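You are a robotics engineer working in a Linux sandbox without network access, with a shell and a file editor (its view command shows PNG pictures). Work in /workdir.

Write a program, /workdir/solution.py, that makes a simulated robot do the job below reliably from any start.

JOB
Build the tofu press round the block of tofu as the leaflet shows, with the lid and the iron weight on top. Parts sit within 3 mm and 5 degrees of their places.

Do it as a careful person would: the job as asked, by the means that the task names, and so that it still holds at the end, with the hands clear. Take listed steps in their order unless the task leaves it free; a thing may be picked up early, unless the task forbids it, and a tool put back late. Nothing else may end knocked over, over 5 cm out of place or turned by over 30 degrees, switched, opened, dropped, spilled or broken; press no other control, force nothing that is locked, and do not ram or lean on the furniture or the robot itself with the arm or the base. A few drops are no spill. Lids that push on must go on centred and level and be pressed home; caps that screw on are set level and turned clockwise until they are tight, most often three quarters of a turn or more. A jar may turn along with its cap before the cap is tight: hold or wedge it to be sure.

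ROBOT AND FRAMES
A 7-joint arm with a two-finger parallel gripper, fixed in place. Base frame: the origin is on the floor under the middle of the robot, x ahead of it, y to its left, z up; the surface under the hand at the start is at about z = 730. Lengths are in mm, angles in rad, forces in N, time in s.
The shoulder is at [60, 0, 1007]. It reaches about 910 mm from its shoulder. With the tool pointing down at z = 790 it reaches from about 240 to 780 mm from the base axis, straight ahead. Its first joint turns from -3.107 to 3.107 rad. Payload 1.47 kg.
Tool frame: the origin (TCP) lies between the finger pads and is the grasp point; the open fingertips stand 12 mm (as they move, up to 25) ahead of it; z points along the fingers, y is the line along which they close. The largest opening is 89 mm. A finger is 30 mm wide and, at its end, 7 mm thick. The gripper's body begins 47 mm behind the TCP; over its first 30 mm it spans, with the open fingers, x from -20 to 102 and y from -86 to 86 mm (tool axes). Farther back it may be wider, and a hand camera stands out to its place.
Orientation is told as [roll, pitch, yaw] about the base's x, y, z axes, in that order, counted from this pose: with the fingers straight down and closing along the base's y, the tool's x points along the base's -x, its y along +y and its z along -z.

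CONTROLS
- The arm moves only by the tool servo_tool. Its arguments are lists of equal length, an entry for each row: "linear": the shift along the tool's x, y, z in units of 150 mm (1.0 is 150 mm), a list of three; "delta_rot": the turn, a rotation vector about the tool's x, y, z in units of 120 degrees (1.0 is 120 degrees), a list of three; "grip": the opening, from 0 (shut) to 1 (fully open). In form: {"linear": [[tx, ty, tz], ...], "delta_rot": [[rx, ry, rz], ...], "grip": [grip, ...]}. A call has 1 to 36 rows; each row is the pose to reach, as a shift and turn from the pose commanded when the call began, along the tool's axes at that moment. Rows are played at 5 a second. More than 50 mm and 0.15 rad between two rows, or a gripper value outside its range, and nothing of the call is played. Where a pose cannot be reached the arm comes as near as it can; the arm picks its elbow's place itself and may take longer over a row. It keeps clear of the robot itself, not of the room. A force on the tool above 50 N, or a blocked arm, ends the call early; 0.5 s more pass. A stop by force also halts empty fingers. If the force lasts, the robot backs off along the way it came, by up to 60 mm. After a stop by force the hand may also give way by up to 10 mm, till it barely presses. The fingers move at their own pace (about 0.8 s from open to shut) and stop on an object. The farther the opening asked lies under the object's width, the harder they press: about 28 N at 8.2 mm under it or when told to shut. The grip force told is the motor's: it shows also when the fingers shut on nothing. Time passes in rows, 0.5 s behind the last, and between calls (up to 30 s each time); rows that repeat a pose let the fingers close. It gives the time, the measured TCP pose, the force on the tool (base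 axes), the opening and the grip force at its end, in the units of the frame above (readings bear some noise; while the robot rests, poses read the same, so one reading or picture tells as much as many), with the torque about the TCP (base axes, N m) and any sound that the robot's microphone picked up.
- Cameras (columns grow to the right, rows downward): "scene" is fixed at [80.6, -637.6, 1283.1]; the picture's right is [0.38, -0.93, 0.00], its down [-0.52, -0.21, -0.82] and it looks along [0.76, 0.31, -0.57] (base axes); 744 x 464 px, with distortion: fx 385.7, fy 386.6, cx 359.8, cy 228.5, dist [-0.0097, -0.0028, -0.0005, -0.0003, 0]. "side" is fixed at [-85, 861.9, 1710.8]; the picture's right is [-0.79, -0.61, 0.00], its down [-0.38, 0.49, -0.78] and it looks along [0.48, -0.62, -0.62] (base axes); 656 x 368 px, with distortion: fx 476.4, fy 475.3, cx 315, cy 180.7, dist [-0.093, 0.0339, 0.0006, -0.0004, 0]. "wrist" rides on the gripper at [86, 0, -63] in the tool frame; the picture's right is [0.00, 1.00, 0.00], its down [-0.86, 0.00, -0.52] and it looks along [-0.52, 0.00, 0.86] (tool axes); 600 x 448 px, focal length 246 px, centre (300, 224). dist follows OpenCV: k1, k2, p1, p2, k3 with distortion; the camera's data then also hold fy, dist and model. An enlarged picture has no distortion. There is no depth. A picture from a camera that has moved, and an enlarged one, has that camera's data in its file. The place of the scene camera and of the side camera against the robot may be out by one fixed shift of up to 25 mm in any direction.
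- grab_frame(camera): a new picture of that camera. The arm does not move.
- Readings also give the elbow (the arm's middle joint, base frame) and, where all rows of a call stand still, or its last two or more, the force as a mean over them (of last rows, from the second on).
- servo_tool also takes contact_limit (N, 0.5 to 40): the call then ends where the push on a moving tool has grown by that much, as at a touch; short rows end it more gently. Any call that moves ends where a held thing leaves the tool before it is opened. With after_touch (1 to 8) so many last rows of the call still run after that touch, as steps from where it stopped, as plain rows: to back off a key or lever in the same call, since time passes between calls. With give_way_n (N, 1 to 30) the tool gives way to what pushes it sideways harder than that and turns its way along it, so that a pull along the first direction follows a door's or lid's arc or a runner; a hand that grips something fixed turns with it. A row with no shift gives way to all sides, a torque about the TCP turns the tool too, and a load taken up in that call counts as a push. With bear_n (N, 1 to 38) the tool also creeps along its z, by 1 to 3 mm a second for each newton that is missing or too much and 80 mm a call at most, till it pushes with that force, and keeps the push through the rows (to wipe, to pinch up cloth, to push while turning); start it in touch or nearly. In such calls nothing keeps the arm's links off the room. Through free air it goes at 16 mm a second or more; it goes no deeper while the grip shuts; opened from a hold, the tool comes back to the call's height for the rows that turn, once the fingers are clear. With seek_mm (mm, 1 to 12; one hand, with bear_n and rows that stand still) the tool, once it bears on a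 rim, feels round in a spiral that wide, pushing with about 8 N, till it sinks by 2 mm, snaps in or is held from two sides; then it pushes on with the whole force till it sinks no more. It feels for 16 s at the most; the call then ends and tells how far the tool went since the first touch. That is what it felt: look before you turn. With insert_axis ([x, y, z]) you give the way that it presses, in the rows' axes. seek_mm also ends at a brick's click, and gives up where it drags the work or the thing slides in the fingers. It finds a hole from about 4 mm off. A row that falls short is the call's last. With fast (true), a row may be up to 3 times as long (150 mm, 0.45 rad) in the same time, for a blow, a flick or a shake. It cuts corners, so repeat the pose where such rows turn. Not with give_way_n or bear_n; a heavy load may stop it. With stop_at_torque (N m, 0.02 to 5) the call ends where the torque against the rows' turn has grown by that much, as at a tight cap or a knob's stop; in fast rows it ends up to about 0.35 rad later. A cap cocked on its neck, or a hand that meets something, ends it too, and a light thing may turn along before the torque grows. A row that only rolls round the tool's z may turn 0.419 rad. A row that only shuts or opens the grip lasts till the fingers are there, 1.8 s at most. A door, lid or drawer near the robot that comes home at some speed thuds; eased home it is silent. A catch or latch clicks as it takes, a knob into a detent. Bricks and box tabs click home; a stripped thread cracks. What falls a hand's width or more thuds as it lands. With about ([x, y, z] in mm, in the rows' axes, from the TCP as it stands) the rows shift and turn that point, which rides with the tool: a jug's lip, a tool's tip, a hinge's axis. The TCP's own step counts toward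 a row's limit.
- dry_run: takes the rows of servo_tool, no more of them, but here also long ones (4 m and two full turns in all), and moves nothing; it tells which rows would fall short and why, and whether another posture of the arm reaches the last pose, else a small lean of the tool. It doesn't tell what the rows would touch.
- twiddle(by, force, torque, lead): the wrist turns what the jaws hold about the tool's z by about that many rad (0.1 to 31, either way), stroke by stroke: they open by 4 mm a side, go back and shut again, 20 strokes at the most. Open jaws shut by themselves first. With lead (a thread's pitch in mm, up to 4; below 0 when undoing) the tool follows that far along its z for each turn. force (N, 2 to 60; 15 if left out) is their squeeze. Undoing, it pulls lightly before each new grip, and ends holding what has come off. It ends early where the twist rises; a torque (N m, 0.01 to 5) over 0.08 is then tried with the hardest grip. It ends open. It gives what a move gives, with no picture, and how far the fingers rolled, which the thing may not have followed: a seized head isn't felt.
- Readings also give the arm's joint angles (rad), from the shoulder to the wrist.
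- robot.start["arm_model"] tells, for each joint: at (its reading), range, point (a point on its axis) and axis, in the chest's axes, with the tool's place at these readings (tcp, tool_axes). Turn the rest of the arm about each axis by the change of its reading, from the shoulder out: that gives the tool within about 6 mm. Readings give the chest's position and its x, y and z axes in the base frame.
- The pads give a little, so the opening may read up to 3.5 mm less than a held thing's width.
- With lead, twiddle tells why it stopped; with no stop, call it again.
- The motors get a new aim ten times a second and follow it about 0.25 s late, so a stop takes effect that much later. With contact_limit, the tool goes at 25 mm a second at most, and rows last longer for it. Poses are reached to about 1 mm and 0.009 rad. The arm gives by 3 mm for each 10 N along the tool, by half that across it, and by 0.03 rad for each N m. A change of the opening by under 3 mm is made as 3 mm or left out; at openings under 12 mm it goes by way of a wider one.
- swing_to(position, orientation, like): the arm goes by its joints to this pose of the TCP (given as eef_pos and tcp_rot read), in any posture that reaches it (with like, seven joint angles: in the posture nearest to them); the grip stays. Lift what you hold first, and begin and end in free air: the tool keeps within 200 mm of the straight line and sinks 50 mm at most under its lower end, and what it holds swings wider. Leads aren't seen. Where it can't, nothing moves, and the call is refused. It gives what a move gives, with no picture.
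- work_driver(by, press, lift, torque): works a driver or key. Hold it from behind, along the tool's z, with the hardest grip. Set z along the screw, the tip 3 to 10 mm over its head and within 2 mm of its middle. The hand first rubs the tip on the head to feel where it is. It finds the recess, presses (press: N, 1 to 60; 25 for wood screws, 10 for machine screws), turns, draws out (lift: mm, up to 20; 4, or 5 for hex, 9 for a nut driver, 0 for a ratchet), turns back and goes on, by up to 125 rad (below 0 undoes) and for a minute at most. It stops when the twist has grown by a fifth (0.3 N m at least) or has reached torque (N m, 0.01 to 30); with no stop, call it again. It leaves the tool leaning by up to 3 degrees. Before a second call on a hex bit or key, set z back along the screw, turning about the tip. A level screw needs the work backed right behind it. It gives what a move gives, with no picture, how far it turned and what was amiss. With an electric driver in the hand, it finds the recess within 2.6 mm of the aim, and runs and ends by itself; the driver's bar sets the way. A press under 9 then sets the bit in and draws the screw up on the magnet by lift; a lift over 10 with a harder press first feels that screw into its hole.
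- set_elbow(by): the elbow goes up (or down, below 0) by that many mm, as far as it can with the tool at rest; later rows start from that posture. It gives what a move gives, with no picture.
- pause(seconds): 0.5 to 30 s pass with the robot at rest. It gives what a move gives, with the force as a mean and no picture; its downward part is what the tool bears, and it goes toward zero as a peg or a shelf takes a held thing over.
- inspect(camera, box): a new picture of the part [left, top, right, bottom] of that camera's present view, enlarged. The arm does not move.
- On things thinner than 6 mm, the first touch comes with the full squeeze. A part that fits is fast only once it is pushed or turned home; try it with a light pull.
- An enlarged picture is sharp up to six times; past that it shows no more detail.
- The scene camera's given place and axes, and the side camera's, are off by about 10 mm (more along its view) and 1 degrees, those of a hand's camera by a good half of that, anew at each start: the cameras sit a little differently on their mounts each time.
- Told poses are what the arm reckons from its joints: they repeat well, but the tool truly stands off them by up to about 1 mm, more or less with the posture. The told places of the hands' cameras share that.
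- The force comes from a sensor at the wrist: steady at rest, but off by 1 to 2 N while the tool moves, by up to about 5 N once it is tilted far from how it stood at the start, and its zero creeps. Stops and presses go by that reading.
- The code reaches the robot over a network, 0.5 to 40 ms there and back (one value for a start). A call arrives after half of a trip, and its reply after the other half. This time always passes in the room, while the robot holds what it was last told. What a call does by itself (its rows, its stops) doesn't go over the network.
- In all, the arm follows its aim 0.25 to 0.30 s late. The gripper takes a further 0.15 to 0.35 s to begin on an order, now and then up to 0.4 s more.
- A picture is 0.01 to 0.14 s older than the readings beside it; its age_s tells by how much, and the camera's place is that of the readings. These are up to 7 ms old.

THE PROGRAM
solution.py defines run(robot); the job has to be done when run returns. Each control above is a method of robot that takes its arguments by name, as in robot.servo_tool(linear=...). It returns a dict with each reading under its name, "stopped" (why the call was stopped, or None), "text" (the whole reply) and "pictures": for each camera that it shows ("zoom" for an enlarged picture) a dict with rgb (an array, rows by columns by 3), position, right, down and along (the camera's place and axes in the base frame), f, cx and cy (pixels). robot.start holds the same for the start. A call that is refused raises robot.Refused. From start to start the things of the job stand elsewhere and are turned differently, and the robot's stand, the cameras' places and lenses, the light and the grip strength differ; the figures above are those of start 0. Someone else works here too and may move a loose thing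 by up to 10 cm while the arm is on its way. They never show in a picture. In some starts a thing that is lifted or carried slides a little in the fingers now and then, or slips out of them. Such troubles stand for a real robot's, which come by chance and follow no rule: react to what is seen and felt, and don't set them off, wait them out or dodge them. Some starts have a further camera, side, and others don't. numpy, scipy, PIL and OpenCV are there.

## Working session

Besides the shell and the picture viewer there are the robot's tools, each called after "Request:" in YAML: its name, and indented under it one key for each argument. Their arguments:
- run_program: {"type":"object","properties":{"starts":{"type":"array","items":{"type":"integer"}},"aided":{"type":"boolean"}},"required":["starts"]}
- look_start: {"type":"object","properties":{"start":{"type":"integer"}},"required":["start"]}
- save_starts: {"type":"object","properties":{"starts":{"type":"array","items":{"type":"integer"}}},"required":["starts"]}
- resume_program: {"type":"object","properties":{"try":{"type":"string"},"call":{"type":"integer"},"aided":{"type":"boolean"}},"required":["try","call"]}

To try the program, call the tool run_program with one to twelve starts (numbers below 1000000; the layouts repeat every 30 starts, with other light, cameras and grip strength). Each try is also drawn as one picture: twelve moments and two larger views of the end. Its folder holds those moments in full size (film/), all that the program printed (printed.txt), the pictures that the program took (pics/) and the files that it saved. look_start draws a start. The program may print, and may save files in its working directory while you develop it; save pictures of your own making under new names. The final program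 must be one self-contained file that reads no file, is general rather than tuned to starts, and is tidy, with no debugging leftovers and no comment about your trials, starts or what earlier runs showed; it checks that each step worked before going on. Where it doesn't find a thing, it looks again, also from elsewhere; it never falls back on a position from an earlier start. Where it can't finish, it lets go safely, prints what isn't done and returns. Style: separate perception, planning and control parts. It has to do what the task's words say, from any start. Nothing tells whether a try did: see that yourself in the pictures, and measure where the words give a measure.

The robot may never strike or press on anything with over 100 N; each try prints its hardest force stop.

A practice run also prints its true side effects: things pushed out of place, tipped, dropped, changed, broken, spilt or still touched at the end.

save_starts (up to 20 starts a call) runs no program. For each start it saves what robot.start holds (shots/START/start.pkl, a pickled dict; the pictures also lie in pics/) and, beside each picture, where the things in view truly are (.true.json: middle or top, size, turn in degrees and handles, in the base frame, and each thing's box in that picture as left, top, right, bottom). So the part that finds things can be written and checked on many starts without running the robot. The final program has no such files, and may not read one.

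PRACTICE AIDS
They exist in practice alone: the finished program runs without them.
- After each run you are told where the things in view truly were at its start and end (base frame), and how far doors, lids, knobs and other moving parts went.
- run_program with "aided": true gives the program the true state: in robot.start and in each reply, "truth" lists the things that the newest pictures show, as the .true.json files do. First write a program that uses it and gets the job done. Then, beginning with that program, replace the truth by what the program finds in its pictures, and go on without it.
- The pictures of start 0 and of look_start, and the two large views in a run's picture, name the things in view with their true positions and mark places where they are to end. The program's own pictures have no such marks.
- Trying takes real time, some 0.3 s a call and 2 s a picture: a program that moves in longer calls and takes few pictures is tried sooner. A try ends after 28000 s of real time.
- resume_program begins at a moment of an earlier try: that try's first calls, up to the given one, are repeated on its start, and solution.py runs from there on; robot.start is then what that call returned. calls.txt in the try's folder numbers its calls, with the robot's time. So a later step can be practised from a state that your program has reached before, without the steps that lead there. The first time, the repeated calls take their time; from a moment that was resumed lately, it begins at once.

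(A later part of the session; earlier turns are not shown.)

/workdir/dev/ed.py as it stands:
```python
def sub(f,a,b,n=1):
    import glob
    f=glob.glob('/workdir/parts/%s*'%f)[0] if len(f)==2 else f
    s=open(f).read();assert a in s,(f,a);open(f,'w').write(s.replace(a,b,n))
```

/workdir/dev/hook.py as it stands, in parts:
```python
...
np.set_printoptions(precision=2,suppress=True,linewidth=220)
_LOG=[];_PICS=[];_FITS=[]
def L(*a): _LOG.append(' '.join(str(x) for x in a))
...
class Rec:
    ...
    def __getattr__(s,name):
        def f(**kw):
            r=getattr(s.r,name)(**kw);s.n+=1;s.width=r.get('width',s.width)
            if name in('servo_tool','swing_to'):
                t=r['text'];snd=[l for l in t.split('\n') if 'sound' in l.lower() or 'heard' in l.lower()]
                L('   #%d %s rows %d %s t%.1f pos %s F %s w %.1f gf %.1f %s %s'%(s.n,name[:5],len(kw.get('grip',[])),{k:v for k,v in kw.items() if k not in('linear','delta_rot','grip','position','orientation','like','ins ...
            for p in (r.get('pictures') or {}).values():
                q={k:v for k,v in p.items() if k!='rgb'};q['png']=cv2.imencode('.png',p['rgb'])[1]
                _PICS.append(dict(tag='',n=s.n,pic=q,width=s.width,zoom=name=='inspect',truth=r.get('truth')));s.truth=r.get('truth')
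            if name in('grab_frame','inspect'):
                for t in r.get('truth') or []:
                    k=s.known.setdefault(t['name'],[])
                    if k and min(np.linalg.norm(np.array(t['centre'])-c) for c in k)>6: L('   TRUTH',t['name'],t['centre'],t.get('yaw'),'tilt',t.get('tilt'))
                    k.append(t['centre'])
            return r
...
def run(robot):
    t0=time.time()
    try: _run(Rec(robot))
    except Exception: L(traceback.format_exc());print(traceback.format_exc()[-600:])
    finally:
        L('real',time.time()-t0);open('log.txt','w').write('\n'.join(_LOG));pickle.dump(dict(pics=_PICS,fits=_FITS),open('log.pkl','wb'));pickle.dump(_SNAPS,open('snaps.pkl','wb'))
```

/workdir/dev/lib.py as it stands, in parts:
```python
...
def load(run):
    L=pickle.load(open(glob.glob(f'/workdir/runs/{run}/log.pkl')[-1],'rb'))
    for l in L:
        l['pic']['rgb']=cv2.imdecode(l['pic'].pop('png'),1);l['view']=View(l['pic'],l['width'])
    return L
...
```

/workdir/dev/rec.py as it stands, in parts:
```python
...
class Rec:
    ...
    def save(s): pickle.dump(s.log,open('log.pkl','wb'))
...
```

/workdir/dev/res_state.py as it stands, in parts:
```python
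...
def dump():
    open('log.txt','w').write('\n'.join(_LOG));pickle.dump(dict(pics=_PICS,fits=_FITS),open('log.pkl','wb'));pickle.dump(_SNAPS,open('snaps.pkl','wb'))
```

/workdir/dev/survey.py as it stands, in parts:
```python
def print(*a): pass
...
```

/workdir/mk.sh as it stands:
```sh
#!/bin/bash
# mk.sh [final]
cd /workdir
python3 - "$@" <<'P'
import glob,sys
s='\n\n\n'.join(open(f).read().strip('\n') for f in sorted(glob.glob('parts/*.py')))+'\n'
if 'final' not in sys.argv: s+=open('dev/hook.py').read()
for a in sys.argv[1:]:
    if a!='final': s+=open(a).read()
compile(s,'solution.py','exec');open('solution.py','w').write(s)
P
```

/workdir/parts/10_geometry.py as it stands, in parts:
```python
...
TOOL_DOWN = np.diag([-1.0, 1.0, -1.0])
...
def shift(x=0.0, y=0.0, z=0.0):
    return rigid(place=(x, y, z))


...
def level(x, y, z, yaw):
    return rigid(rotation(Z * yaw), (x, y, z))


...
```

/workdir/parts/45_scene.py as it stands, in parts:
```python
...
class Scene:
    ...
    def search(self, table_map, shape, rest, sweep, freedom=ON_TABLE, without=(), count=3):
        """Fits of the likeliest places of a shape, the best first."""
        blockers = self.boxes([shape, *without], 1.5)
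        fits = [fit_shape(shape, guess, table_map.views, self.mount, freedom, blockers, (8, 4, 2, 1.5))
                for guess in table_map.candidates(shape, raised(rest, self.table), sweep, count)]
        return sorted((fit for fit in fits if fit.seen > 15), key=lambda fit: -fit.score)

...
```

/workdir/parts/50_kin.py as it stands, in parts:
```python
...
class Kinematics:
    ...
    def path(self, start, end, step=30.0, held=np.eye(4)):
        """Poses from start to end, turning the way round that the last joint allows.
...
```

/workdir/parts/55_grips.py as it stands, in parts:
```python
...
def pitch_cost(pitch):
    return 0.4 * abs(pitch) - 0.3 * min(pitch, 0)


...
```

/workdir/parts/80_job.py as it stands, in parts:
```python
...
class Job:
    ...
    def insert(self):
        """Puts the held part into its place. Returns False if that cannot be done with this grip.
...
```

```bash
cd /workdir; cat cl; ./cl 050_start93 86 145 f | cut -c1-230
```

```text
#!/bin/bash
# cl RUN FROM TO [fits]
python3 - "$@" <<'P'
import sys,re
run,a,b=sys.argv[1],int(sys.argv[2]),int(sys.argv[3]);fits=len(sys.argv)>4;n=0
for l in open(f'/workdir/runs/{run}/log.txt'):
    l=l.rstrip();m=re.match(r'\s+#(\d+) ',l)
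    if m:n=int(m[1])
    if a<=n<=b:
        if l.startswith('  fit') and not fits: continue
        l=re.sub(r'stopped in row (\d+): the force on the tool changed.*got',r'TOUCH\1',l);l=re.sub(r"\{.contact_limit.: ([0-9.]*)\}",r'cl\1',l)
        l=l.replace(' servo rows ',' r').replace('; the commanded pose is now the measured one','');l=re.sub(r' err .*','',l);l=re.sub(r' +',' ',l)
        print(l[:200])
P
 #87 r8 cl3.0 t148.8 pos [505.5 -50.4 903.9] F [-0.1 -0.4 -0.2] w 8.8 gf 26.6 
 TRUTH long mould board [506.0, -51.0, 859.0] 172.0 tilt 0
 fit183 track_held long board sc 0.81 n 99 [506.49 -51.07 890.69] yaw 172.36 tilt 0.70 d (-0.91 -0.12 1.33 | 0.03 0.77 -0.21) true [506.0, -51.0, 859.0] 172.0 top 898.0
 fit184 track_press press sc 0.90 n 104 [510.86 -14.75 754.83] yaw 172.75 tilt 0.10 d (0.08 0.36 0.10 | 0.01 0.02 -0.03) true [511.0, -15.0, 743.0] 173.0 top 756.0
 #91 r3 cl3.0 t151.3 pos [505.9 -50.2 902.8] F [-0.2 -0.3 -0.4] w 8.8 gf 26.9 
 fit185 track_held long board sc 0.81 n 99 [505.84 -50.77 888.42] yaw 172.87 tilt 0.43 d (-0.52 -0.06 0.64 | 0.05 0.35 -0.23) true [505.0, -50.0, 857.0] 173.0 top 898.0
 fit186 track_press press sc 0.90 n 104 [510.73 -14.80 754.75] yaw 172.77 tilt 0.12 d (0.13 0.06 -0.08 | -0.00 -0.05 0.02) true [511.0, -15.0, 743.0] 173.0 top 756.0
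 #95 r14 cl3.0 t156.0 pos [505. -50.2 846.1] F [-0.3 -0.3 -0.3] w 8.8 gf 26.9 
 TRUTH long mould board [504.0, -50.0, 801.0] 173.0 tilt 1
 fit187 track_held long board sc 0.84 n 100 [504.41 -50.86 831.18] yaw 172.84 tilt 0.12 d (-0.10 -0.01 0.13 | -0.00 0.05 -0.21) true [504.0, -50.0, 801.0] 173.0 top 842.0
 fit188 track_press press sc 0.87 n 92 [510.55 -14.95 754.57] yaw 172.75 tilt 0.11 d (0.16 0.17 -0.18 | -0.01 0.05 -0.02) true [511.0, -15.0, 743.0] 173.0 top 756.0
> seat long board
 #99 r22 cl2.0 t160.8 pos [505. -50.8 838.3] F [-0.2 -0.5 0.9] w 8.8 gf 26.7 TOUCH15 
 #100 r24 {'bear_n': 2.5} t166.1 pos [504.2 -50.5 837.6] F [ 0.3 -0.5 1.3] w 9.2 gf 27.0 
 #101 r24 {'bear_n': 2.5} t171.4 pos [504.2 -50.2 836.2] F [1. 0.1 2.3] w 9.2 gf 27.2 
 #102 r9 cl10.0 t173.1 pos [503.7 -50.6 836.1] F [-0.3 -0.2 0.2] w 8.8 gf 26.6 TOUCH6 
 TRUTH long mould board [503.0, -51.0, 791.0] 173.0 tilt 3
 fit189 track_held long board sc 0.86 n 104 [504.12 -51.08 822.07] yaw 172.79 tilt 1.18 d (-0.40 0.00 0.52 | 0.04 -1.23 -0.24) true [503.0, -51.0, 791.0] 173.0 top 834.0
 fit190 track_press press sc 0.86 n 94 [510.86 -14.80 754.81] yaw 172.74 tilt 0.11 d (-0.28 -0.19 0.23 | -0.01 0.01 -0.01) true [511.0, -15.0, 743.0] 173.0 top 756.0
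 HOME seat long board False (1.18 0.25 5.94 | 0.07 -1.15 0.04)
 #106 r9 t176.8 pos [504.9 -50.3 933.4] F [-0.5 -0.2 -0.4] w 8.8 gf 26.4 
 fit191 track_held long board sc 0.81 n 104 [503.92 -50.95 917.60] yaw 172.78 tilt 1.25 d (-0.03 -0.03 -0.08 | 0.06 -0.05 -0.29) true [503.0, -51.0, 887.0] 173.0 top 930.0
 #109 r3 t179.2 pos [505.9 -50.4 925.2] F [-0.2 -0.4 -0.2] w 8.8 gf 27.2 
 fit192 track_press press sc 0.91 n 104 [510.98 -14.52 754.76] yaw 172.77 tilt 0.12 d (-0.09 -0.29 -0.04 | 0.01 -0.02 0.03) true [511.0, -15.0, 743.0] 173.0 top 756.0
 #112 r8 cl3.0 t182.7 pos [505.3 -50. 899.8] F [-0.2 -0.3 -0.3] w 8.8 gf 26.9 
 fit193 track_held long board sc 0.81 n 104 [505.49 -50.45 885.72] yaw 172.79 tilt 0.26 d (-0.09 0.00 0.25 | -0.02 0.05 -0.25) true [505.0, -50.0, 855.0] 173.0 top 896.0
 fit194 track_press press sc 0.89 n 104 [510.87 -14.74 754.94] yaw 172.76 tilt 0.13 d (0.09 0.24 0.17 | 0.01 -0.03 -0.01) true [511.0, -15.0, 743.0] 173.0 top 756.0
 #116 r14 cl3.0 t187.4 pos [505.3 -50.1 844.3] F [-0.1 -0.3 -0.3] w 8.8 gf 27.4 
 fit195 track_held long board sc 0.83 n 108 [505.22 -50.63 829.90] yaw 172.77 tilt 0.26 d (-0.12 0.07 0.15 | -0.01 0.16 -0.27) true [505.0, -50.0, 799.0] 173.0 top 841.0
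 fit196 track_press press sc 0.87 n 96 [510.86 -14.81 754.63] yaw 172.76 tilt 0.08 d (-0.00 0.06 -0.31 | 0.01 0.06 -0.00) true [511.0, -15.0, 743.0] 173.0 top 756.0
> seat long board
 #120 r21 cl2.0 t191.8 pos [506.5 -51.1 836.8] F [ 0.4 -0.7 0.9] w 8.8 gf 26.6 TOUCH13 
 #121 r24 {'bear_n': 2.5} t197.2 pos [506.4 -51.1 834.4] F [ 2.7 -0.5 0.8] w 9.2 gf 27.1 
 #122 r24 {'bear_n': 2.5} t202.5 pos [505.4 -50.8 832.6] F [-0.7 -0.7 3. ] w 9.2 gf 26.8 
 #123 r6 cl10.0 t204.2 pos [505.2 -50.7 832.2] F [-3.7 -0.5 9.3] w 8.8 gf 26.6 
 fit197 track_held long board sc 0.82 n 102 [505.76 -51.43 817.98] yaw 172.66 tilt 2.14 d (-0.46 0.10 0.79 | 0.03 1.67 -0.33) true [506.0, -51.0, 787.0] 173.0 top 826.0
 fit198 track_press press sc 0.87 n 91 [510.86 -14.84 754.49] yaw 172.76 tilt 0.12 d (-0.00 0.03 -0.14 | -0.03 -0.03 -0.00) true [511.0, -15.0, 743.0] 173.0 top 756.0
 HOME seat long board False (-2.83 0.29 3.15 | -0.07 2.18 -0.09)
 #127 r9 t207.9 pos [506.3 -51. 928.3] F [-0.4 -0.3 -0.3] w 8.8 gf 26.9 
 fit199 track_held long board sc 0.80 n 100 [505.43 -51.06 912.52] yaw 172.77 tilt 1.46 d (0.70 0.03 -0.82 | 0.00 -0.31 -0.25) true [507.0, -51.0, 883.0] 173.0 top 922.0
 #130 r5 t210.8 pos [514.4 22.6 924.7] F [-0.3 -0.3 -0.3] w 8.8 gf 26.7 
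 TRUTH long mould board [513.0, 22.0, 879.0] 173.0 tilt 2
 fit200 track_press press sc 0.85 n 156 [511.25 -14.16 755.09] yaw 172.72 tilt 0.15 d (-0.31 -0.73 0.60 | 0.25 0.00 -0.04) true [511.0, -15.0, 743.0] 173.0 top 756.0
 #133 r7 cl3.0 t214.0 pos [515.1 23.2 900.1] F [-0.2 -0.3 -0.3] w 8.8 gf 27.2 
 TRUTH long mould board [514.0, 23.0, 855.0] 173.0 tilt 2
 fit201 track_held long board sc 0.80 n 98 [513.08 22.84 883.49] yaw 172.77 tilt 1.37 d (1.49 -0.19 -2.02 | 0.07 -1.19 -0.17) true [514.0, 23.0, 855.0] 173.0 top 897.0
 fit213 track_press press sc 0.80 n 164 [511.33 -14.39 754.60] yaw 172.84 tilt 0.26 d (-0.10 0.22 -0.49 | 0.11 -0.02 0.12) true [511.0, -15.0, 743.0] 173.0 top 756.0
 #137 r3 cl3.0 t216.7 pos [515.6 22.3 902.2] F [-0.2 -0.2 -0.4] w 8.8 gf 27.4 
 fit214 track_held long board sc 0.80 n 99 [515.16 22.01 887.26] yaw 172.74 tilt 0.38 d (0.04 -0.22 0.01 | 0.04 -0.01 -0.20) true [516.0, 22.0, 857.0] 173.0 top 897.0
 fit215 track_press press sc 0.84 n 163 [511.24 -14.17 755.04] yaw 172.77 tilt 0.25 d (0.12 -0.21 0.43 | -0.01 0.02 -0.07) true [511.0, -15.0, 743.0] 173.0 top 756.0
 #141 r14 cl3.0 t221.4 pos [515.8 22.3 845.6] F [-0.3 -0.3 -0.3] w 8.8 gf 26.8 
 TRUTH long mould board [516.0, 22.0, 801.0] 173.0 tilt 1
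 fit216 track_held long board sc 0.82 n 102 [515.02 22.49 830.40] yaw 173.05 tilt 0.54 d (0.54 -0.53 -0.74 | 0.07 -0.42 0.12) true [516.0, 22.0, 801.0] 173.0 top 841.0
 fit217 track_press press sc 0.82 n 146 [510.98 -14.74 754.20] yaw 172.95 tilt 0.12 d (0.19 0.60 -0.84 | -0.13 0.07 0.17) true [511.0, -15.0, 743.0] 173.0 top 756.0
> seat long board
 #145 r20 cl2.0 t227.2 pos [516.6 21.8 832.7] F [-0.5 -0.3 -0.1] w 8.8 gf 27.0 TOUCH20 
```

```bash
cd /workdir; cat dev/sf.py | head -40; ./cl 050_start93 66 86 f | cut -c1-200; PYTHONPATH=$PYTHONPATH:/workdir python3 dev/sf.py 050_start93 183 183r 187 187r
```

```text
exec(open('/workdir/dev/lib.py').read())
P,F=load2(sys.argv[1]);ims=[]
for a in sys.argv[2:]:
    if a[0]=='p': ims.append(draw(P[int(a[1:])]['view'],None,[]));continue
    f=F[int(a.rstrip('r'))]
    for v in f['V'][:6]: ims.append(draw(v,f['mount'],[] if a[-1]=='r' else [(f['shape'],f['pose'])],f['blockers']))
mont(ims,'pics/sf.png',2 if len(ims)<5 else 3)
 #66 r4 t116.6 pos [512.3 -15. 862.7] F [-0.4 -0.3 0. ] w 68.0 gf 0.1 
> check tofu
 fit172 track_press press sc 0.89 n 78 [510.87 -14.85 755.05] yaw 172.78 tilt 0.02 d (0.09 -0.15 0.14 | 0.00 0.04 -0.03) true [511.0, -15.0, 743.0] 173.0 top 756.0
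 fit173 fit_seated tofu sc 0.97 n 92 [511.63 -15.02 802.06] yaw 172.95 tilt 0.12 d (-0.06 -0.05 -0.17 | -0.04 -0.34 0.06) true [512.0, -15.0, 780.0] 173.0 top 804.0
 HOME adopt tofu True (-0.74 0.11 -0.99 | 0.05 -0.11 0.17)
SNAP 68
 #69 r2 t118.8 pos [512. -15.2 879.7] F [-0.4 -0.3 -0.1] w 68.0 gf 0.1 
 #70 r17 t122.8 pos [501.8 -80.4 942.5] F [-0.1 -0.3 0. ] w 68.0 gf 0.0 
 fit174 track_press press sc 0.89 n 202 [511.36 -14.85 755.11] yaw 172.79 tilt 0.21 d (-0.49 -0.06 0.06 | -0.12 -0.20 0.01) true [511.0, -15.0, 743.0] 173.0 top 756.0
 fit175 track_slab slab sc 0.93 n 109 [511.13 -14.81 755.31] yaw 172.78 tilt 0.02 d (0.24 -0.01 0.20 | -0.02 0.01 -0.01) true [511.0, -15.0, 743.0] 173.0 top 756.0
 fit176 tofu_miss tofu sc 0.97 n 76 [511.78 -15.04 802.27] yaw 172.91 tilt 0.18 d (-0.28 0.05 -0.84 | 0.01 0.04 0.12) true [512.0, -15.0, 780.0] 173.0 top 804.0
 TOFU [ 0.66 -0.21 0. ] [1. 0.]
> take long board insert w9.0 grasp (0.00 0.00 9.32 | 0.00 0.00 0.00)(0.00 0.00 0.00 | 0.00 0.00 0.00) spare 94 [636.30 245.46 814.97] yaw -114.39 tilt 0.00
 #73 r14 t129.1 pos [636.6 246.7 944. ] F [ 0. -0.3 0.1] w 36.0 gf 0.0 
 fit177 track long board sc 0.85 n 135 [637.46 246.67 819.05] yaw -114.39 tilt 1.97 d (-1.58 0.57 4.08 | -0.53 1.90 0.01) true [637.0, 244.0, 777.0] -115.0 top 816.0
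 fit178 track long board sc 0.87 n 136 [637.27 246.41 816.45] yaw -114.35 tilt 0.01 d (-1.27 0.50 1.48 | -0.01 -0.00 0.04) true [637.0, 244.0, 777.0] -115.0 top 816.0
 #76 r5 t132.0 pos [637.5 246.4 875.9] F [-0.2 -0.4 0.3] w 36.0 gf 0.1 
 fit179 track long board sc 0.94 n 136 [636.22 243.73 813.49] yaw -114.36 tilt 0.51 d (2.88 0.15 -2.96 | -0.50 -0.05 -0.02) true [637.0, 244.0, 777.0] -115.0 top 816.0
 fit180 track long board sc 0.94 n 136 [636.23 243.78 813.62] yaw -114.36 tilt 0.04 d (2.83 0.13 -2.83 | -0.04 0.01 -0.01) true [637.0, 244.0, 777.0] -115.0 top 816.0
 #79 r13 cl3.0 t136.4 pos [636.6 244. 822.2] F [-0.2 -0.3 0.1] w 36.0 gf 0.0 
 #80 r2 t138.2 pos [636.7 244. 822.4] F [-0.2 -0.4 0.1] w 9.2 gf 26.5 
 #81 r10 t140.7 pos [636.6 243.8 934.4] F [-0.1 -0.5 -0.6] w 8.8 gf 27.1 
 TRUTH long mould board [637.0, 244.0, 889.0] -114.0 tilt 0
 fit181 track_held long board sc 0.86 n 102 [636.13 243.95 920.04] yaw -114.16 tilt 0.25 d (0.07 -0.50 0.41 | 0.07 0.24 0.12) true [637.0, 244.0, 889.0] -114.0 top 928.0
> insert long board
 #84 r14 t145.3 pos [505.2 -50.6 929.5] F [-0.3 -0.3 -0.4] w 8.8 gf 26.5 
 TRUTH long mould board [506.0, -50.0, 884.0] 172.0 tilt 0
 fit182 track_press press sc 0.90 n 108 [510.99 -14.41 754.73] yaw 172.78 tilt 0.12 d (0.19 -0.39 -0.58 | -0.08 -0.07 0.00) true [511.0, -15.0, 743.0] 173.0 top 756.0
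```

View /workdir/pics/sf.png

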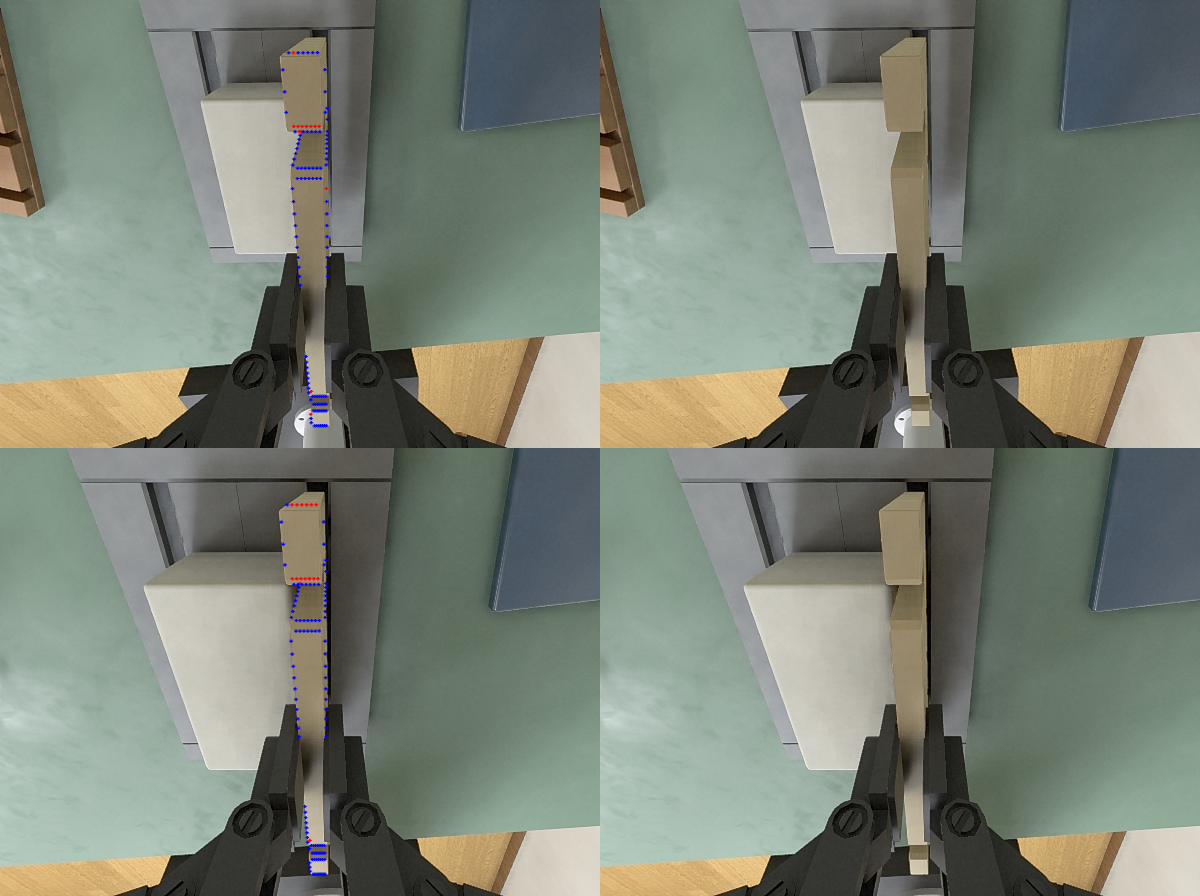

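```bash
cd /workdir; cat > dev/t50.py <<'E'
import re,glob,sys,numpy as np
# per long-board pick: offset, summed swing before the first seat, wiggles, seats
rows=[]
for g in sys.argv[1:]:
  for d in sorted(glob.glob(f'/workdir/runs/{g}/log.txt')):
    cur=None
    for l in open(d):
        if l.startswith('> take '):
            cur=None
            if l.startswith('> take long board insert'):
                g_=[float(x) for x in re.search(r'grasp \(([^)]*)\)',l)[1].replace('|','').split()]
                cur=dict(run=d.split('/')[-2],off=g_[0]*(1 if abs(g_[5])>90 else -1),pitch=g_[4],sw=0,wig=0,seats=0,ok=None,z=0);rows.append(cur)
        elif cur:
            if 'track_held long' in l and not cur['seats']:
                dd=[float(x) for x in re.search(r' d \(([^)]*)\)',l)[1].replace('|','').split()];cur['sw']+=dd[4];cur['z']+=dd[2]
            if l.startswith('> seat'): cur['seats']+=1
            if 'bear_n' in l and cur['ok'] is None: cur['wig']+=1
            if 'HOME seat' in l and 'True' in l: cur['ok']=True
rows=[r for r in rows if r['seats']]
print(len(rows),'picks; swing sd',np.median(np.abs([r['sw'] for r in rows])),'wiggled',sum(r['wig']>0 for r in rows),'retried',sum(r['seats']>1 for r in rows))
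for r in rows:
    if r['seats']>1 or abs(r['sw'])>.9 or r['wig']>1: print(r['run'],'off %.0f pitch %.0f sw %.2f z %.1f wig %d seats %d'%(r['off'],r['pitch'],r['sw'],r['z'],r['wig'],r['seats']))
print('off-centre:',[(round(r['off']),round(r['sw'],1),r['wig']) for r in rows if abs(r['off'])>10])
E
python3 dev/t50.py '03[5-9]*' '04[0-9]*' '050*'
```

```text
116 picks; swing sd 0.185 wiggled 32 retried 4
036_start12 off -0 pitch 0 sw 0.93 z 1.6 wig 1 seats 1
037_start14 off -0 pitch 0 sw -2.73 z -5.9 wig 1 seats 1
037_start15 off -0 pitch 0 sw -0.99 z -1.7 wig 0 seats 1
037_start17 off -2 pitch 10 sw 2.33 z 7.6 wig 1 seats 1
039_start35 off -0 pitch 0 sw 8.97 z 12.1 wig 0 seats 1
039_start36 off -2 pitch 10 sw 0.91 z 1.5 wig 0 seats 1
039_start41 off -0 pitch 0 sw -0.91 z -1.8 wig 0 seats 1
041_start32 off -0 pitch 0 sw 7.50 z 9.2 wig 0 seats 1
041_start46 off -2 pitch 10 sw 1.89 z 7.0 wig 1 seats 1
048_start71 off -0 pitch 0 sw -1.08 z -2.1 wig 1 seats 1
049_start73 off 0 pitch 0 sw -7.47 z -10.5 wig 0 seats 1
049_start74 off -1 pitch 5 sw 16.53 z 12.1 wig 0 seats 1
049_start75 off -0 pitch 0 sw -3.90 z -7.1 wig 0 seats 1
049_start77 off -2 pitch 10 sw 9.88 z 8.6 wig 0 seats 1
049_start77 off -0 pitch 0 sw 0.34 z 0.6 wig 2 seats 3
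050_start93 off -0 pitch 0 sw 1.41 z 2.5 wig 4 seats 3
050_start93 off -0 pitch 0 sw 1.37 z 2.7 wig 10 seats 5
050_start93 off -0 pitch 0 sw 1.59 z 3.1 wig 5 seats 3
050_start98 off -0 pitch 0 sw 2.34 z 7.7 wig 0 seats 1
050_start98 off -0 pitch 0 sw 2.88 z 8.5 wig 0 seats 1
off-centre: [(-30, 0.4, 0), (-15, 0.1, 0)]
```

```bash
cd /workdir; grep -n "a move was not" runs/050_start94/log.txt | head -2; grep -B9 -m1 "a move was not" runs/050_start94/log.txt | grep -v '  fit' | cut -c1-260; echo; grep -B9 -m2 "a move was not" runs/050_start90/log.txt | grep -v '  fit' | cut -c1-260; cat parts/50_kin.py
```

```text
> unfold short board
   #295 servo rows 25 {'contact_limit': 10.0} t475.8 pos [407.8 197.2 815.1] F [ 1.  -0.3  0.2] w 22.4 gf 0.1   err (178.80 1.21 222.13 | -0.00 0.00 0.00)
> recover short board
   #296 servo rows 10 {'contact_limit': 10.0} t476.8 pos [407.6 197.  817.3] F [ 1.4 -0.4  0.5] w 22.4 gf 0.1   err (-1.60 0.06 38.46 | 0.02 0.52 -0.05)
> take_stock short board
> views_round short board
   #297 servo rows 12  t477.7 pos [406.8 196.1 827.5] F [ 1.  -0.2  0.4] w 22.4 gf 0.1   err (75.01 0.88 96.27 | 0.00 0.00 0.00)
> unfold short board
   #298 servo rows 23 {'contact_limit': 10.0} t479.0 pos [405.7 195.  839.1] F [ 1.2 -0.5  0.8] w 22.4 gf 0.0   err (161.26 1.47 205.42 | 0.16 0.46 -0.09)
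! Trouble in views_round a move was not carried out in full
! Trouble in take_stock a move was not carried out in full

# =============================================================================
# Planning: reach, paths and view points
# =============================================================================

MAX_WRIST_TURN = 2.7
MAX_TOOL_TILT = deg(63)


class Kinematics:
    """What the arm can reach with its elbow up, from the arm model of the start."""

    def __init__(self, start):
        model = start["arm_model"]
        points, axes = np.array(model["point"]), np.array(model["axis"])
        self.shoulder = points[1] + start["chest position"]
        self.upper = np.linalg.norm(points[3] - points[1])
        self.fore = np.linalg.norm(points[5] - points[3])
        to_tcp = np.array(model["tcp"]) - points[5]
        self.hand = to_tcp @ axes[6]
        self.offset = np.linalg.norm(to_tcp - self.hand * axes[6])

    def wrist(self, tool):
        """The wrist's centre from the shoulder, and the outward direction across the tool."""
        flange = tool[:3, 3] - self.hand * tool[:3, 2] - self.shoulder
        outward = unit(flange - (flange @ tool[:3, 2]) * tool[:3, 2])
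        return flange - self.offset * outward, outward

    def margins(self, tool):
        """By how much the wrist could go farther out, and come nearer to the robot's body."""
        centre = self.wrist(tool)[0]
        stretch = np.linalg.norm(centre)
        from_column = np.hypot(np.hypot(*(centre + self.shoulder)[:2]), max(centre[2], 0))
        return self.upper + self.fore - stretch, min(stretch - 180.0, from_column - 240.0)

    def spare_reach(self, tool):
        return min(self.margins(tool))

    def wrist_turn(self, tool):
        """The last joint's angle: 0 with the hand camera on the far side."""
        outward = self.wrist(tool)[1]
        return np.arctan2(np.cross(outward, tool[:3, 0]) @ tool[:3, 2], outward @ tool[:3, 0])

    def reaches(self, tool, margin=4.0):
        return self.spare_reach(tool) >= margin and abs(self.wrist_turn(tool)) <= MAX_WRIST_TURN

    def posture(self, tool):
        """Rough joint angles of the plain, elbow-up posture."""
        centre = self.wrist(tool)[0]
        return [float(np.arctan2(centre[1], centre[0])), 0.0, 0.0, 1.8, 0.0, 1.4, float(self.wrist_turn(tool))]

    def path(self, start, end, step=30.0, held=np.eye(4)):
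        """Poses from start to end, turning the way round that the last joint allows.

        The frame `held`, fixed to the tool, goes straight and only turns about
        the vertical, apart from the difference between its two tilts.
        """
        a, b = start @ held, end @ held
        relative = Rotation.from_matrix(b[:3, :3] @ a[:3, :3].T)
        quaternion = relative.as_quat()
        yaw = wrap(2 * np.arctan2(quaternion[2], quaternion[3]))
        lean = rotvec(rotation(-Z * yaw) @ relative.as_matrix())
        azimuth = wrap(np.arctan2(end[1, 3], end[0, 3]) - np.arctan2(start[1, 3], start[0, 3]))
        wanted = azimuth - (self.wrist_turn(end) - self.wrist_turn(start))
        if abs(wanted - yaw) > np.pi + 0.5:
            yaw += 2 * np.pi * np.sign(wanted - yaw)
        angle = np.hypot(yaw, np.linalg.norm(lean))
        travel = np.linalg.norm(b[:3, 3] - a[:3, 3]) + angle * np.linalg.norm(held[:3, 3])
        count = int(max(travel / step, angle / 0.11)) + 3
        shares = np.cumsum(np.minimum(np.minimum(np.arange(count), np.arange(count)[::-1]) + 1.0, 2.0))
        back = inverse(held)
        return [rigid(rotation(Z * yaw * s) @ rotation(lean * s) @ a[:3, :3], a[:3, 3] + s * (b - a)[:3, 3]) @ back
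                for s in shares / shares[-1]]


def leans_toward_wall(tool):
    """Whether the wrist would stand out toward the wall at the table's right end, or the shelf on it."""
    x, y, _ = backed(tool, 350)[:3, 3]
    return y < min(tool[1, 3] - 30, RIGHT_LIMIT - 80 * (x > 250))


def tool_pose(place, yaw, pitch=0.0):
    """Fingers down, turned by yaw; a positive pitch swings the camera's view toward straight down."""
    return rigid(rotation(Z * yaw) @ TOOL_DOWN @ rotation(Y * pitch), place)


def view_pose(point, yaw, pitch, distance, off_axis=0.25):
    """The tool pose that shows a point in the part of the picture that the fingers leave free."""
    pose = tool_pose(NONE, yaw, pitch)
    seen = carry(NOMINAL_MOUNT, distance * np.array([0, -np.sin(off_axis), np.cos(off_axis)]))
    pose[:3, 3] = point - pose[:3, :3] @ seen
    return pose
```

```bash
cd /workdir; ./cl 050_start90 283 316 | cut -c1-150; grep -n "unfold" runs/050_start94/log.txt | head; ls runs/050_start90; sed -n '294,296p' runs/050_start90/calls.txt | cut -c1-400
```

```text
 #285 r15 cl3.0 t462.2 pos [408.2 198. 792.1] F [ 1.1 -0.1 0.3] w 19.6 gf 28.1 
 TRUTH short mould board [362.0, 230.0, 794.0] -60.0 tilt 0
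 #288 r7 cl3.0 t465.6 pos [409.2 197.8 771.6] F [ 1.3 -0.5 0.2] w 19.6 gf 28.0 
 #289 r21 cl2.0 t468.9 pos [408.7 197.6 763.1] F [ 0.7 -0.2 1.2] w 19.6 gf 27.8 TOUCH14 
 #290 r2 t469.9 pos [408.7 197.6 763.2] F [ 0.8 -0.3 0.6] w 19.6 gf 28.0 
 #291 r2 t471.3 pos [408.7 197.6 763.1] F [ 1. -0.1 0.5] w 22.4 gf 0.1 
 #292 r8 cl8.0 t472.5 pos [411.8 199.5 768.9] F [ 1.2 -0.3 0.4] w 22.4 gf 0.0 
 #293 r4 t473.6 pos [410.3 198.5 791.4] F [ 1.2 -0.3 0.5] w 22.4 gf 0.1 
SNAP 293
 #294 r8 t474.6 pos [408.3 197.8 803.4] F [ 1.2 -0.4 0.3] w 22.4 gf 0.1 
> unfold short board
 #295 r25 cl10.0 t475.8 pos [407.8 197.2 815.1] F [ 1. -0.3 0.2] w 22.4 gf 0.1 
> recover short board
 #296 r10 cl10.0 t476.8 pos [407.6 197. 817.3] F [ 1.4 -0.4 0.5] w 22.4 gf 0.1 
> take_stock short board
> views_round short board
 #297 r12 t477.7 pos [406.8 196.1 827.5] F [ 1. -0.2 0.4] w 22.4 gf 0.1 
> unfold short board
 #298 r23 cl10.0 t479.0 pos [405.7 195. 839.1] F [ 1.2 -0.5 0.8] w 22.4 gf 0.0 
! Trouble in views_round a move was not carried out in full
! Trouble in take_stock a move was not carried out in full
! Trouble in recover a move was not carried out in full
> recover short board
 #299 r11 cl10.0 t479.9 pos [406.1 195.8 840.5] F [ 1. -0.3 0.4] w 22.4 gf 0.1 
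> take_stock short board
> views_round short board
 #300 r10 t480.9 pos [403.8 195. 851. ] F [1.4 0. 0.7] w 22.4 gf 0.0 
> unfold short board
 #301 r21 cl10.0 t482.1 pos [402. 193.2 860.9] F [ 1.1 -0.5 0.5] w 22.4 gf 0.1 
! Trouble in views_round a move was not carried out in full
! Trouble in take_stock a move was not carried out in full
! Trouble in recover a move was not carried out in full
> recover short board
 #302 r10 cl10.0 t483.0 pos [403. 193.9 863.9] F [ 0.9 -0.4 0.5] w 22.4 gf 0.1 
> take_stock short board
> views_round short board
 #303 r8 t484.0 pos [401.2 192.6 873.2] F [ 1. -0.1 0.5] w 22.4 gf 0.1 
> unfold short board
 #304 r19 cl10.0 t484.7 pos [401.2 192.6 874.6] F [ 1.2 -0.2 0.9] w 22.4 gf 0.0 
! Trouble in views_round a move was not carried out in full
! Trouble in take_stock a move was not carried out in full
! Trouble in recover a move was not carried out in full
> recover short board
 #305 r11 cl10.0 t485.9 pos [402.2 193.3 878.7] F [ 1. -0.4 0.3] w 22.4 gf 0.0 
> take_stock short board
> views_round short board
 #306 r6 t486.8 pos [399.3 193.3 889.7] F [ 0.8 -0.1 0.6] w 22.4 gf 0.1 
> unfold short board
 #307 r18 cl10.0 t487.6 pos [399.7 193.2 891. ] F [ 1. -0.1 0.3] w 22.4 gf 0.0 
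! Trouble in views_round a move was not carried out in full
! Trouble in take_stock a move was not carried out in full
! Trouble in recover a move was not carried out in full
> recover short board
 #308 r10 cl10.0 t488.5 pos [399.3 192.9 893.1] F [ 0.8 -0.2 0.5] w 22.4 gf 0.1 
> take_stock short board
> views_round short board
 #309 r5 t489.3 pos [399.3 193.1 894.4] F [ 0.6 -0.3 0.5] w 22.4 gf 0.0 
> unfold short board
 #310 r18 cl10.0 t490.0 pos [399.3 192.8 895.8] F [ 0.9 -0.3 0.4] w 22.4 gf 0.0 
! Trouble in views_round a move was not carried out in full
! Trouble in take_stock a move was not carried out in full
! Trouble in recover a move was not carried out in full
> recover short board
 #311 r11 cl10.0 t491.0 pos [399.7 192.6 898.5] F [0.7 0. 0.5] w 22.4 gf 0.1 
> take_stock short board
> views_round short board
 #312 r5 t491.9 pos [397. 191.9 907.4] F [ 1.1 -0.5 0.5] w 22.4 gf 0.2 
> unfold short board
 #313 r17 cl10.0 t492.7 pos [397.2 192. 909.2] F [ 0.9 -0.4 0.8] w 22.4 gf 0.1 
! Trouble in views_round a move was not carried out in full
! Trouble in take_stock a move was not carried out in full
! Trouble in recover a move was not carried out in full
> recover short board
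 #314 r10 cl10.0 t493.6 pos [397.9 192.7 911.3] F [0.6 0. 0.2] w 22.4 gf 0.1 
> take_stock short board
> views_round short board
 #315 r4 t494.6 pos [395.9 190.9 921. ] F [0.6 0. 0.3] w 22.4 gf 0.0 
> unfold short board
 #316 r15 cl10.0 t495.3 pos [395.8 191. 921.6] F [ 0.7 -0.1 0.3] w 22.4 gf 0.1 
! Trouble in views_round a move was not carried out in full
! Trouble in take_stock a move was not carried out in full
! Trouble in recover a move was not carried out in full
> recover short board
406:> unfold ring weight
409:> unfold ring weight
calls.txt
film
film.png
log.pkl
log.txt
pics
printed.txt
snaps.pkl
solution.py
294 474.6 s servo_tool
295 475.8 s servo_tool
296 476.8 s servo_tool
```

```bash
cd /workdir; grep -B6 -A8 -m1 "^> unfold" runs/050_start94/log.txt | grep -v '  fit' | cut -c1-200
```

```text
   #279 servo rows 5  t429.8 pos [ 727.4 -297.3  807.3] F [ 0.  -0.2  0.5] w 88.8 gf 0.0   err (-0.24 0.22 0.21 | -0.07 -0.10 0.11)
   #282 servo rows 13 {'contact_limit': 3.0} t434.2 pos [ 734.7 -299.7  760.8] F [ 0.4 -0.2 -0.2] w 88.8 gf 0.1   err (-0.49 -0.18 -2.75 | -0.21 -0.22 0.25)
   #283 servo rows 2  t436.0 pos [ 734.6 -299.8  760.8] F [0.2 0.3 0.1] w 56.0 gf 28.3   err (-0.43 -0.01 -2.07 | -0.12 -0.16 -0.04)
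   #284 servo rows 11  t437.9 pos [ 733.6 -299.5  826.2] F [ 0.1  0.2 -4.4] w 56.0 gf 27.5   err (-10.91 -0.04 51.54 | -0.14 0.12 0.08)
> unfold ring weight
   #285 servo rows 23 {'contact_limit': 10.0} t439.2 pos [ 732.8 -298.8  842.6] F [ 0.  -0.1 -4.3] w 56.0 gf 27.8   err (12.61 6.07 263.78 | 0.00 -0.00 -0.00)
   #286 servo rows 4  t440.1 pos [ 732.9 -297.9  855.8] F [ 0.1  0.  -4. ] w 56.0 gf 27.6   err (-4.56 -0.96 24.71 | 0.00 0.23 0.00)
> unfold ring weight
   #287 servo rows 21 {'contact_limit': 10.0} t441.4 pos [ 732.8 -296.7  866.8] F [ 0.3  0.3 -4.5] w 56.0 gf 27.5   err (14.46 5.12 239.75 | 0.02 -0.11 -0.11)
   #288 servo rows 2  t442.3 pos [ 731.5 -295.5  878.8] F [ 0.3 -0.3 -4.3] w 56.0 gf 27.7   err (-1.95 -0.78 1.85 | -0.25 0.51 0.12)
   TRUTH iron ring weight [735.0, -297.0, 863.0] 44.0 tilt 1
> insert ring weight
```

```bash
cd /workdir; cat > dev/probe.py <<'E'

def run(robot):
    s=robot.start
    print({k:np.round(s[k],2).tolist() for k in ('eef_pos','tcp_rot','joint angles','elbow')})
    R=Rotation.from_euler('xyz',s['tcp_rot']).as_matrix()@TOOL_DOWN
    g=s['width']/88.8 if s['grasp_force']<5 else 0
    up=lambda n,h:dict(linear=[(R.T@Z*h*(i+1)/150).tolist() for i in range(n)],delta_rot=[[0,0,0]]*n,grip=[g]*n)
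    print(robot.dry_run(**up(10,12))['text'][:700])
    r=robot.servo_tool(**up(10,12));print(r['text'][:700]);print(r['stopped'])
    r=robot.servo_tool(**up(10,12));print(r['text'][:700]);print(r['stopped'])
E
./mk.sh final dev/probe.py; python3 - <<'E'
import pickle,numpy as np
s=pickle.load(open('/workdir/shots/0/start.pkl','rb'));print(np.round(s['arm_model']['range'],2).tolist())
E
```

```text
[[-3.05, 3.05], [-2.02, 2.06], [-3.05, 3.05], [-0.05, 3.16], [-3.05, 3.05], [-1.66, 3.11], [-3.05, 3.05]]
```

Request:
resume_program:
  try: "050_start90"
  call: 293

```text
start 90: the program ran to its end; ended at 476 s after 3 calls; force stops 0; side effects: none; picture: runs/051_start90/film.png
truly, at the start (base frame, mm): grooved stone slab middle [660.0, 30.0, 743.0], turned 66.0 degrees; firm tofu block middle [387.0, 31.0, 754.0], turned -17.0 degrees; long mould board middle [658.0, 294.0, 777.0], turned -121.0 degrees; short mould board middle [569.0, 347.0, 773.0], turned -121.0 degrees; long mould board middle [703.0, 268.0, 777.0], turned -121.0 degrees; short mould board middle [613.0, 320.0, 773.0], turned -121.0 degrees; pressing lid middle [682.0, -251.0, 765.0], turned -84.0 degrees; iron ring weight middle [601.0, -315.0, 745.0], turned 179.0 degrees; board holder middle [636.0, 307.0, 740.0], turned -121.0 degrees
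truly, at the end (base frame, mm): grooved stone slab middle [660.0, 30.0, 743.0], turned 66.0 degrees; firm tofu block middle [660.0, 30.0, 780.0], turned 66.0 degrees; long mould board middle [693.0, 15.0, 787.0], turned -114.0 degrees; short mould board middle [684.0, 86.0, 791.0], turned 156.0 degrees; long mould board middle [626.0, 44.0, 787.0], turned -114.0 degrees; short mould board middle [327.0, 210.0, 734.0], turned -61.0 degrees; pressing lid middle [682.0, -251.0, 765.0], turned -84.0 degrees; iron ring weight middle [601.0, -315.0, 745.0], turned 179.0 degrees; board holder middle [633.0, 309.0, 740.0], turned -121.0 degrees; blue tofu plate middle [555.0, -190.0, 734.0], turned -90.0 degrees
{'eef_pos': [410.5, 198.4, 791.4], 'tcp_rot': [-0.01, -0.69, -2.61], 'joint angles': [-2.55, -1.21, 2.95, 0.97, -3.0, -1.66, 3.04], 'elbow': [308.1, 154.8, 1063.1]}
would fall short: row 2, 3, 4, 5, 6, 7, 8, 9, 10 (row 2: joint 5, 6, 7 at its end (1 is at the shoulder); short by 11.0 mm and 0.0 rad; another posture of the arm reaches the last pose)
time_s: 474.6
eef_pos: [408.2, 198.0, 804.3]
tcp_rot: [-0.001, -0.679, -2.613]
ft_force: [1.1, 0.0, 0.3]
wrist_torque: [0.02, 0.11, -0.06]
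width: 22.4
grasp_force: 0.0
joint angles: [-2.557, -1.15, 2.991, 1.03, -3.037, -1.648, 3.06]
elbow: [305.1, 153.2, 1078.8]
out of reach, approached as far as the arm can: row 2 (row 2: joint 5, 6, 7 at its end (1 is at the shoulder); short by 11.0 mm and 0.0 rad)
joints allow a turn about the tool's z of: [0.0, -6.109]
chest position: [-0.1, 0.0, 1007.1]
chest axes: [[1.0, 0.0, 0.0], [0.0, 1.0, 0.0], [0.0, 0.0, 1.0]]
None
time_s: 475.5
eef_pos: [407.3, 197.3, 816.3]
tcp_rot: [-0.001, -0.679, -2.613]
ft_force: [1.0, 0.0, 0.3]
wrist_torque: [0.02, 0.09, -0.05]
width: 22.4
grasp_force: 0.1
joint angles: [-2.548, -1.121, 2.976, 1.052, -3.03, -1.656, 3.051]
elbow: [302.0, 152.9, 1087.9]
out of reach, approached as far as the arm can: row 2 (row 2: joint 5, 6, 7 at its end (1 is at the shoulder); short by 12.0 mm and 0.0 rad)
joints allow a turn about the tool's z of: [0.0, -6.109]
chest position: [-0.1, 0.0, 1007.1]
chest axes: [[1.0, 0.0, 0.0], [0.0, 1.0, 0.0], [0.0, 0.0, 1.0]]
None
```

Request:
resume_program:
  try: "050_start94"
  call: 283

```text
start 94: the program ran to its end; ended at 439 s after 3 calls; force stops 0; side effects: press weight is still touched; picture: runs/052_start94/film.png
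truly, at the start (base frame, mm): grooved stone slab middle [580.0, 90.0, 743.0], turned -90.0 degrees; firm tofu block middle [377.0, -43.0, 754.0], turned -30.0 degrees; long mould board middle [561.0, 328.0, 777.0], turned -76.0 degrees; short mould board middle [460.0, 303.0, 773.0], turned -76.0 degrees; long mould board middle [612.0, 341.0, 777.0], turned -76.0 degrees; short mould board middle [511.0, 316.0, 773.0], turned -76.0 degrees; pressing lid middle [742.0, 116.0, 765.0], turned -62.0 degrees; iron ring weight middle [737.0, -301.0, 745.0], turned 43.0 degrees; blue tofu plate middle [555.0, -140.0, 734.0], turned -90.0 degrees
truly, at the end (base frame, mm): grooved stone slab middle [580.0, 90.0, 743.0], turned -90.0 degrees; firm tofu block middle [580.0, 91.0, 780.0], turned 90.0 degrees; long mould board middle [617.0, 91.0, 787.0], turned -90.0 degrees; short mould board middle [579.0, 153.0, 791.0], turned 0.0 degrees; long mould board middle [544.0, 91.0, 787.0], turned -90.0 degrees; short mould board middle [581.0, 28.0, 791.0], turned -180.0 degrees; pressing lid middle [580.0, 90.0, 839.0], turned -91.0 degrees; iron ring weight middle [736.0, -299.0, 829.0], turned 44.0 degrees; blue tofu plate middle [555.0, -140.0, 734.0], turned -90.0 degrees; leaflet middle [919.0, 11.0, 863.0], turned -91.0 degrees
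{'eef_pos': [734.4, -299.7, 760.8], 'tcp_rot': [0.0, 0.17, 2.85], 'joint angles': [-3.07, -1.6, 1.56, 0.9, 1.69, 1.41, -0.54], 'elbow': [356.0, -30.0, 998.2]}
would fall short: row 6, 7, 8, 9, 10 (row 6: joint 1 at its end (1 is at the shoulder); short by 6.0 mm and 0.0 rad; another posture of the arm reaches the last pose)
time_s: 437.8
eef_pos: [734.4, -298.1, 826.5]
tcp_rot: [0.007, 0.171, 2.847]
ft_force: [-0.1, 0.4, -4.3]
wrist_torque: [-0.05, 0.01, 0.0]
width: 56.0
grasp_force: 28.1
joint angles: [-3.068, -1.464, 1.606, 0.895, 1.546, 1.459, -0.529]
elbow: [355.1, -31.1, 1035.8]
out of reach, approached as far as the arm can: row 6 (row 6: joint 1 at its end (1 is at the shoulder); short by 6.0 mm and 0.0 rad)
joints allow a turn about the tool's z of: [3.491, -2.443]
chest position: [0.1, -0.0, 1006.9]
chest axes: [[1.0, 0.0, -0.0001], [0.0, 1.0, 0.0], [0.0001, 0.0, 1.0]]
None
time_s: 438.8
eef_pos: [733.4, -298.0, 844.7]
tcp_rot: [0.002, 0.18, 2.845]
ft_force: [0.0, 0.0, -4.0]
wrist_torque: [0.0, 0.03, 0.0]
width: 56.0
grasp_force: 27.7
joint angles: [-3.063, -1.436, 1.597, 0.908, 1.539, 1.477, -0.534]
elbow: [354.0, -29.1, 1045.0]
out of reach, approached as far as the arm can: row 2 (row 2: joint 1 at its end (1 is at the shoulder); short by 6.0 mm and 0.0 rad)
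joints allow a turn about the tool's z of: [3.491, -2.443]
chest position: [0.1, -0.0, 1006.9]
chest axes: [[1.0, 0.0, -0.0001], [0.0, 1.0, 0.0], [0.0001, 0.0, 1.0]]
None
```

```bash
cd /workdir; cp -r parts parts_bak52; cat > /tmp/e.py <<'E'
import sys;sys.path.insert(0,'/workdir/dev')
from ed import sub
sub('55','''that deep under that height. offsets, spins: the grips to choose from.
''','''that deep under that height. offsets, spins: the grips to choose from; the first offset
    is the best, which for a long board is one that lets the camera see down its end.
''')
sub('55','''    hovers: the heights over''','''    hovers: the heights over''')
sub('55','(0, -15, 15, -30, 30)','(-20, -30, 0, 15, 30)')
sub('55','''level(offset, 0, handling.top, spin) @ shift(-bite.mean()) @ pose, handling.width,
                       handling.opening, handling.width + 12,
                       pitch_cost(pitch) + 0.25 * abs(offset) + 2.0 * abs(lean), tipped)''','''level(0, 0, handling.top, spin) @ shift(offset - bite.mean()) @ pose, handling.width,
                       handling.opening, handling.width + 12,
                       pitch_cost(pitch) + 0.2 * abs(offset - handling.offsets[0]) + 2.0 * abs(lean), tipped)''')
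E
python3 /tmp/e.py; python3 - <<'E'
s=open('/workdir/dev/hook.py').read()
s=s.replace("""r['stopped'] or '',snd or ''))""","""r['stopped'] or '',snd or ''));_J.append((s.n,*r['joint angles'],*r['eef_pos'],*r['elbow']))""").replace("_LOG=[];","_J=[];_LOG=[];").replace("pickle.dump(_SNAPS,","np.save('joints.npy',np.array(_J));pickle.dump(_SNAPS,")
open('/workdir/dev/hook.py','w').write(s)
E
./mk.sh
```

```text
(no output)
```

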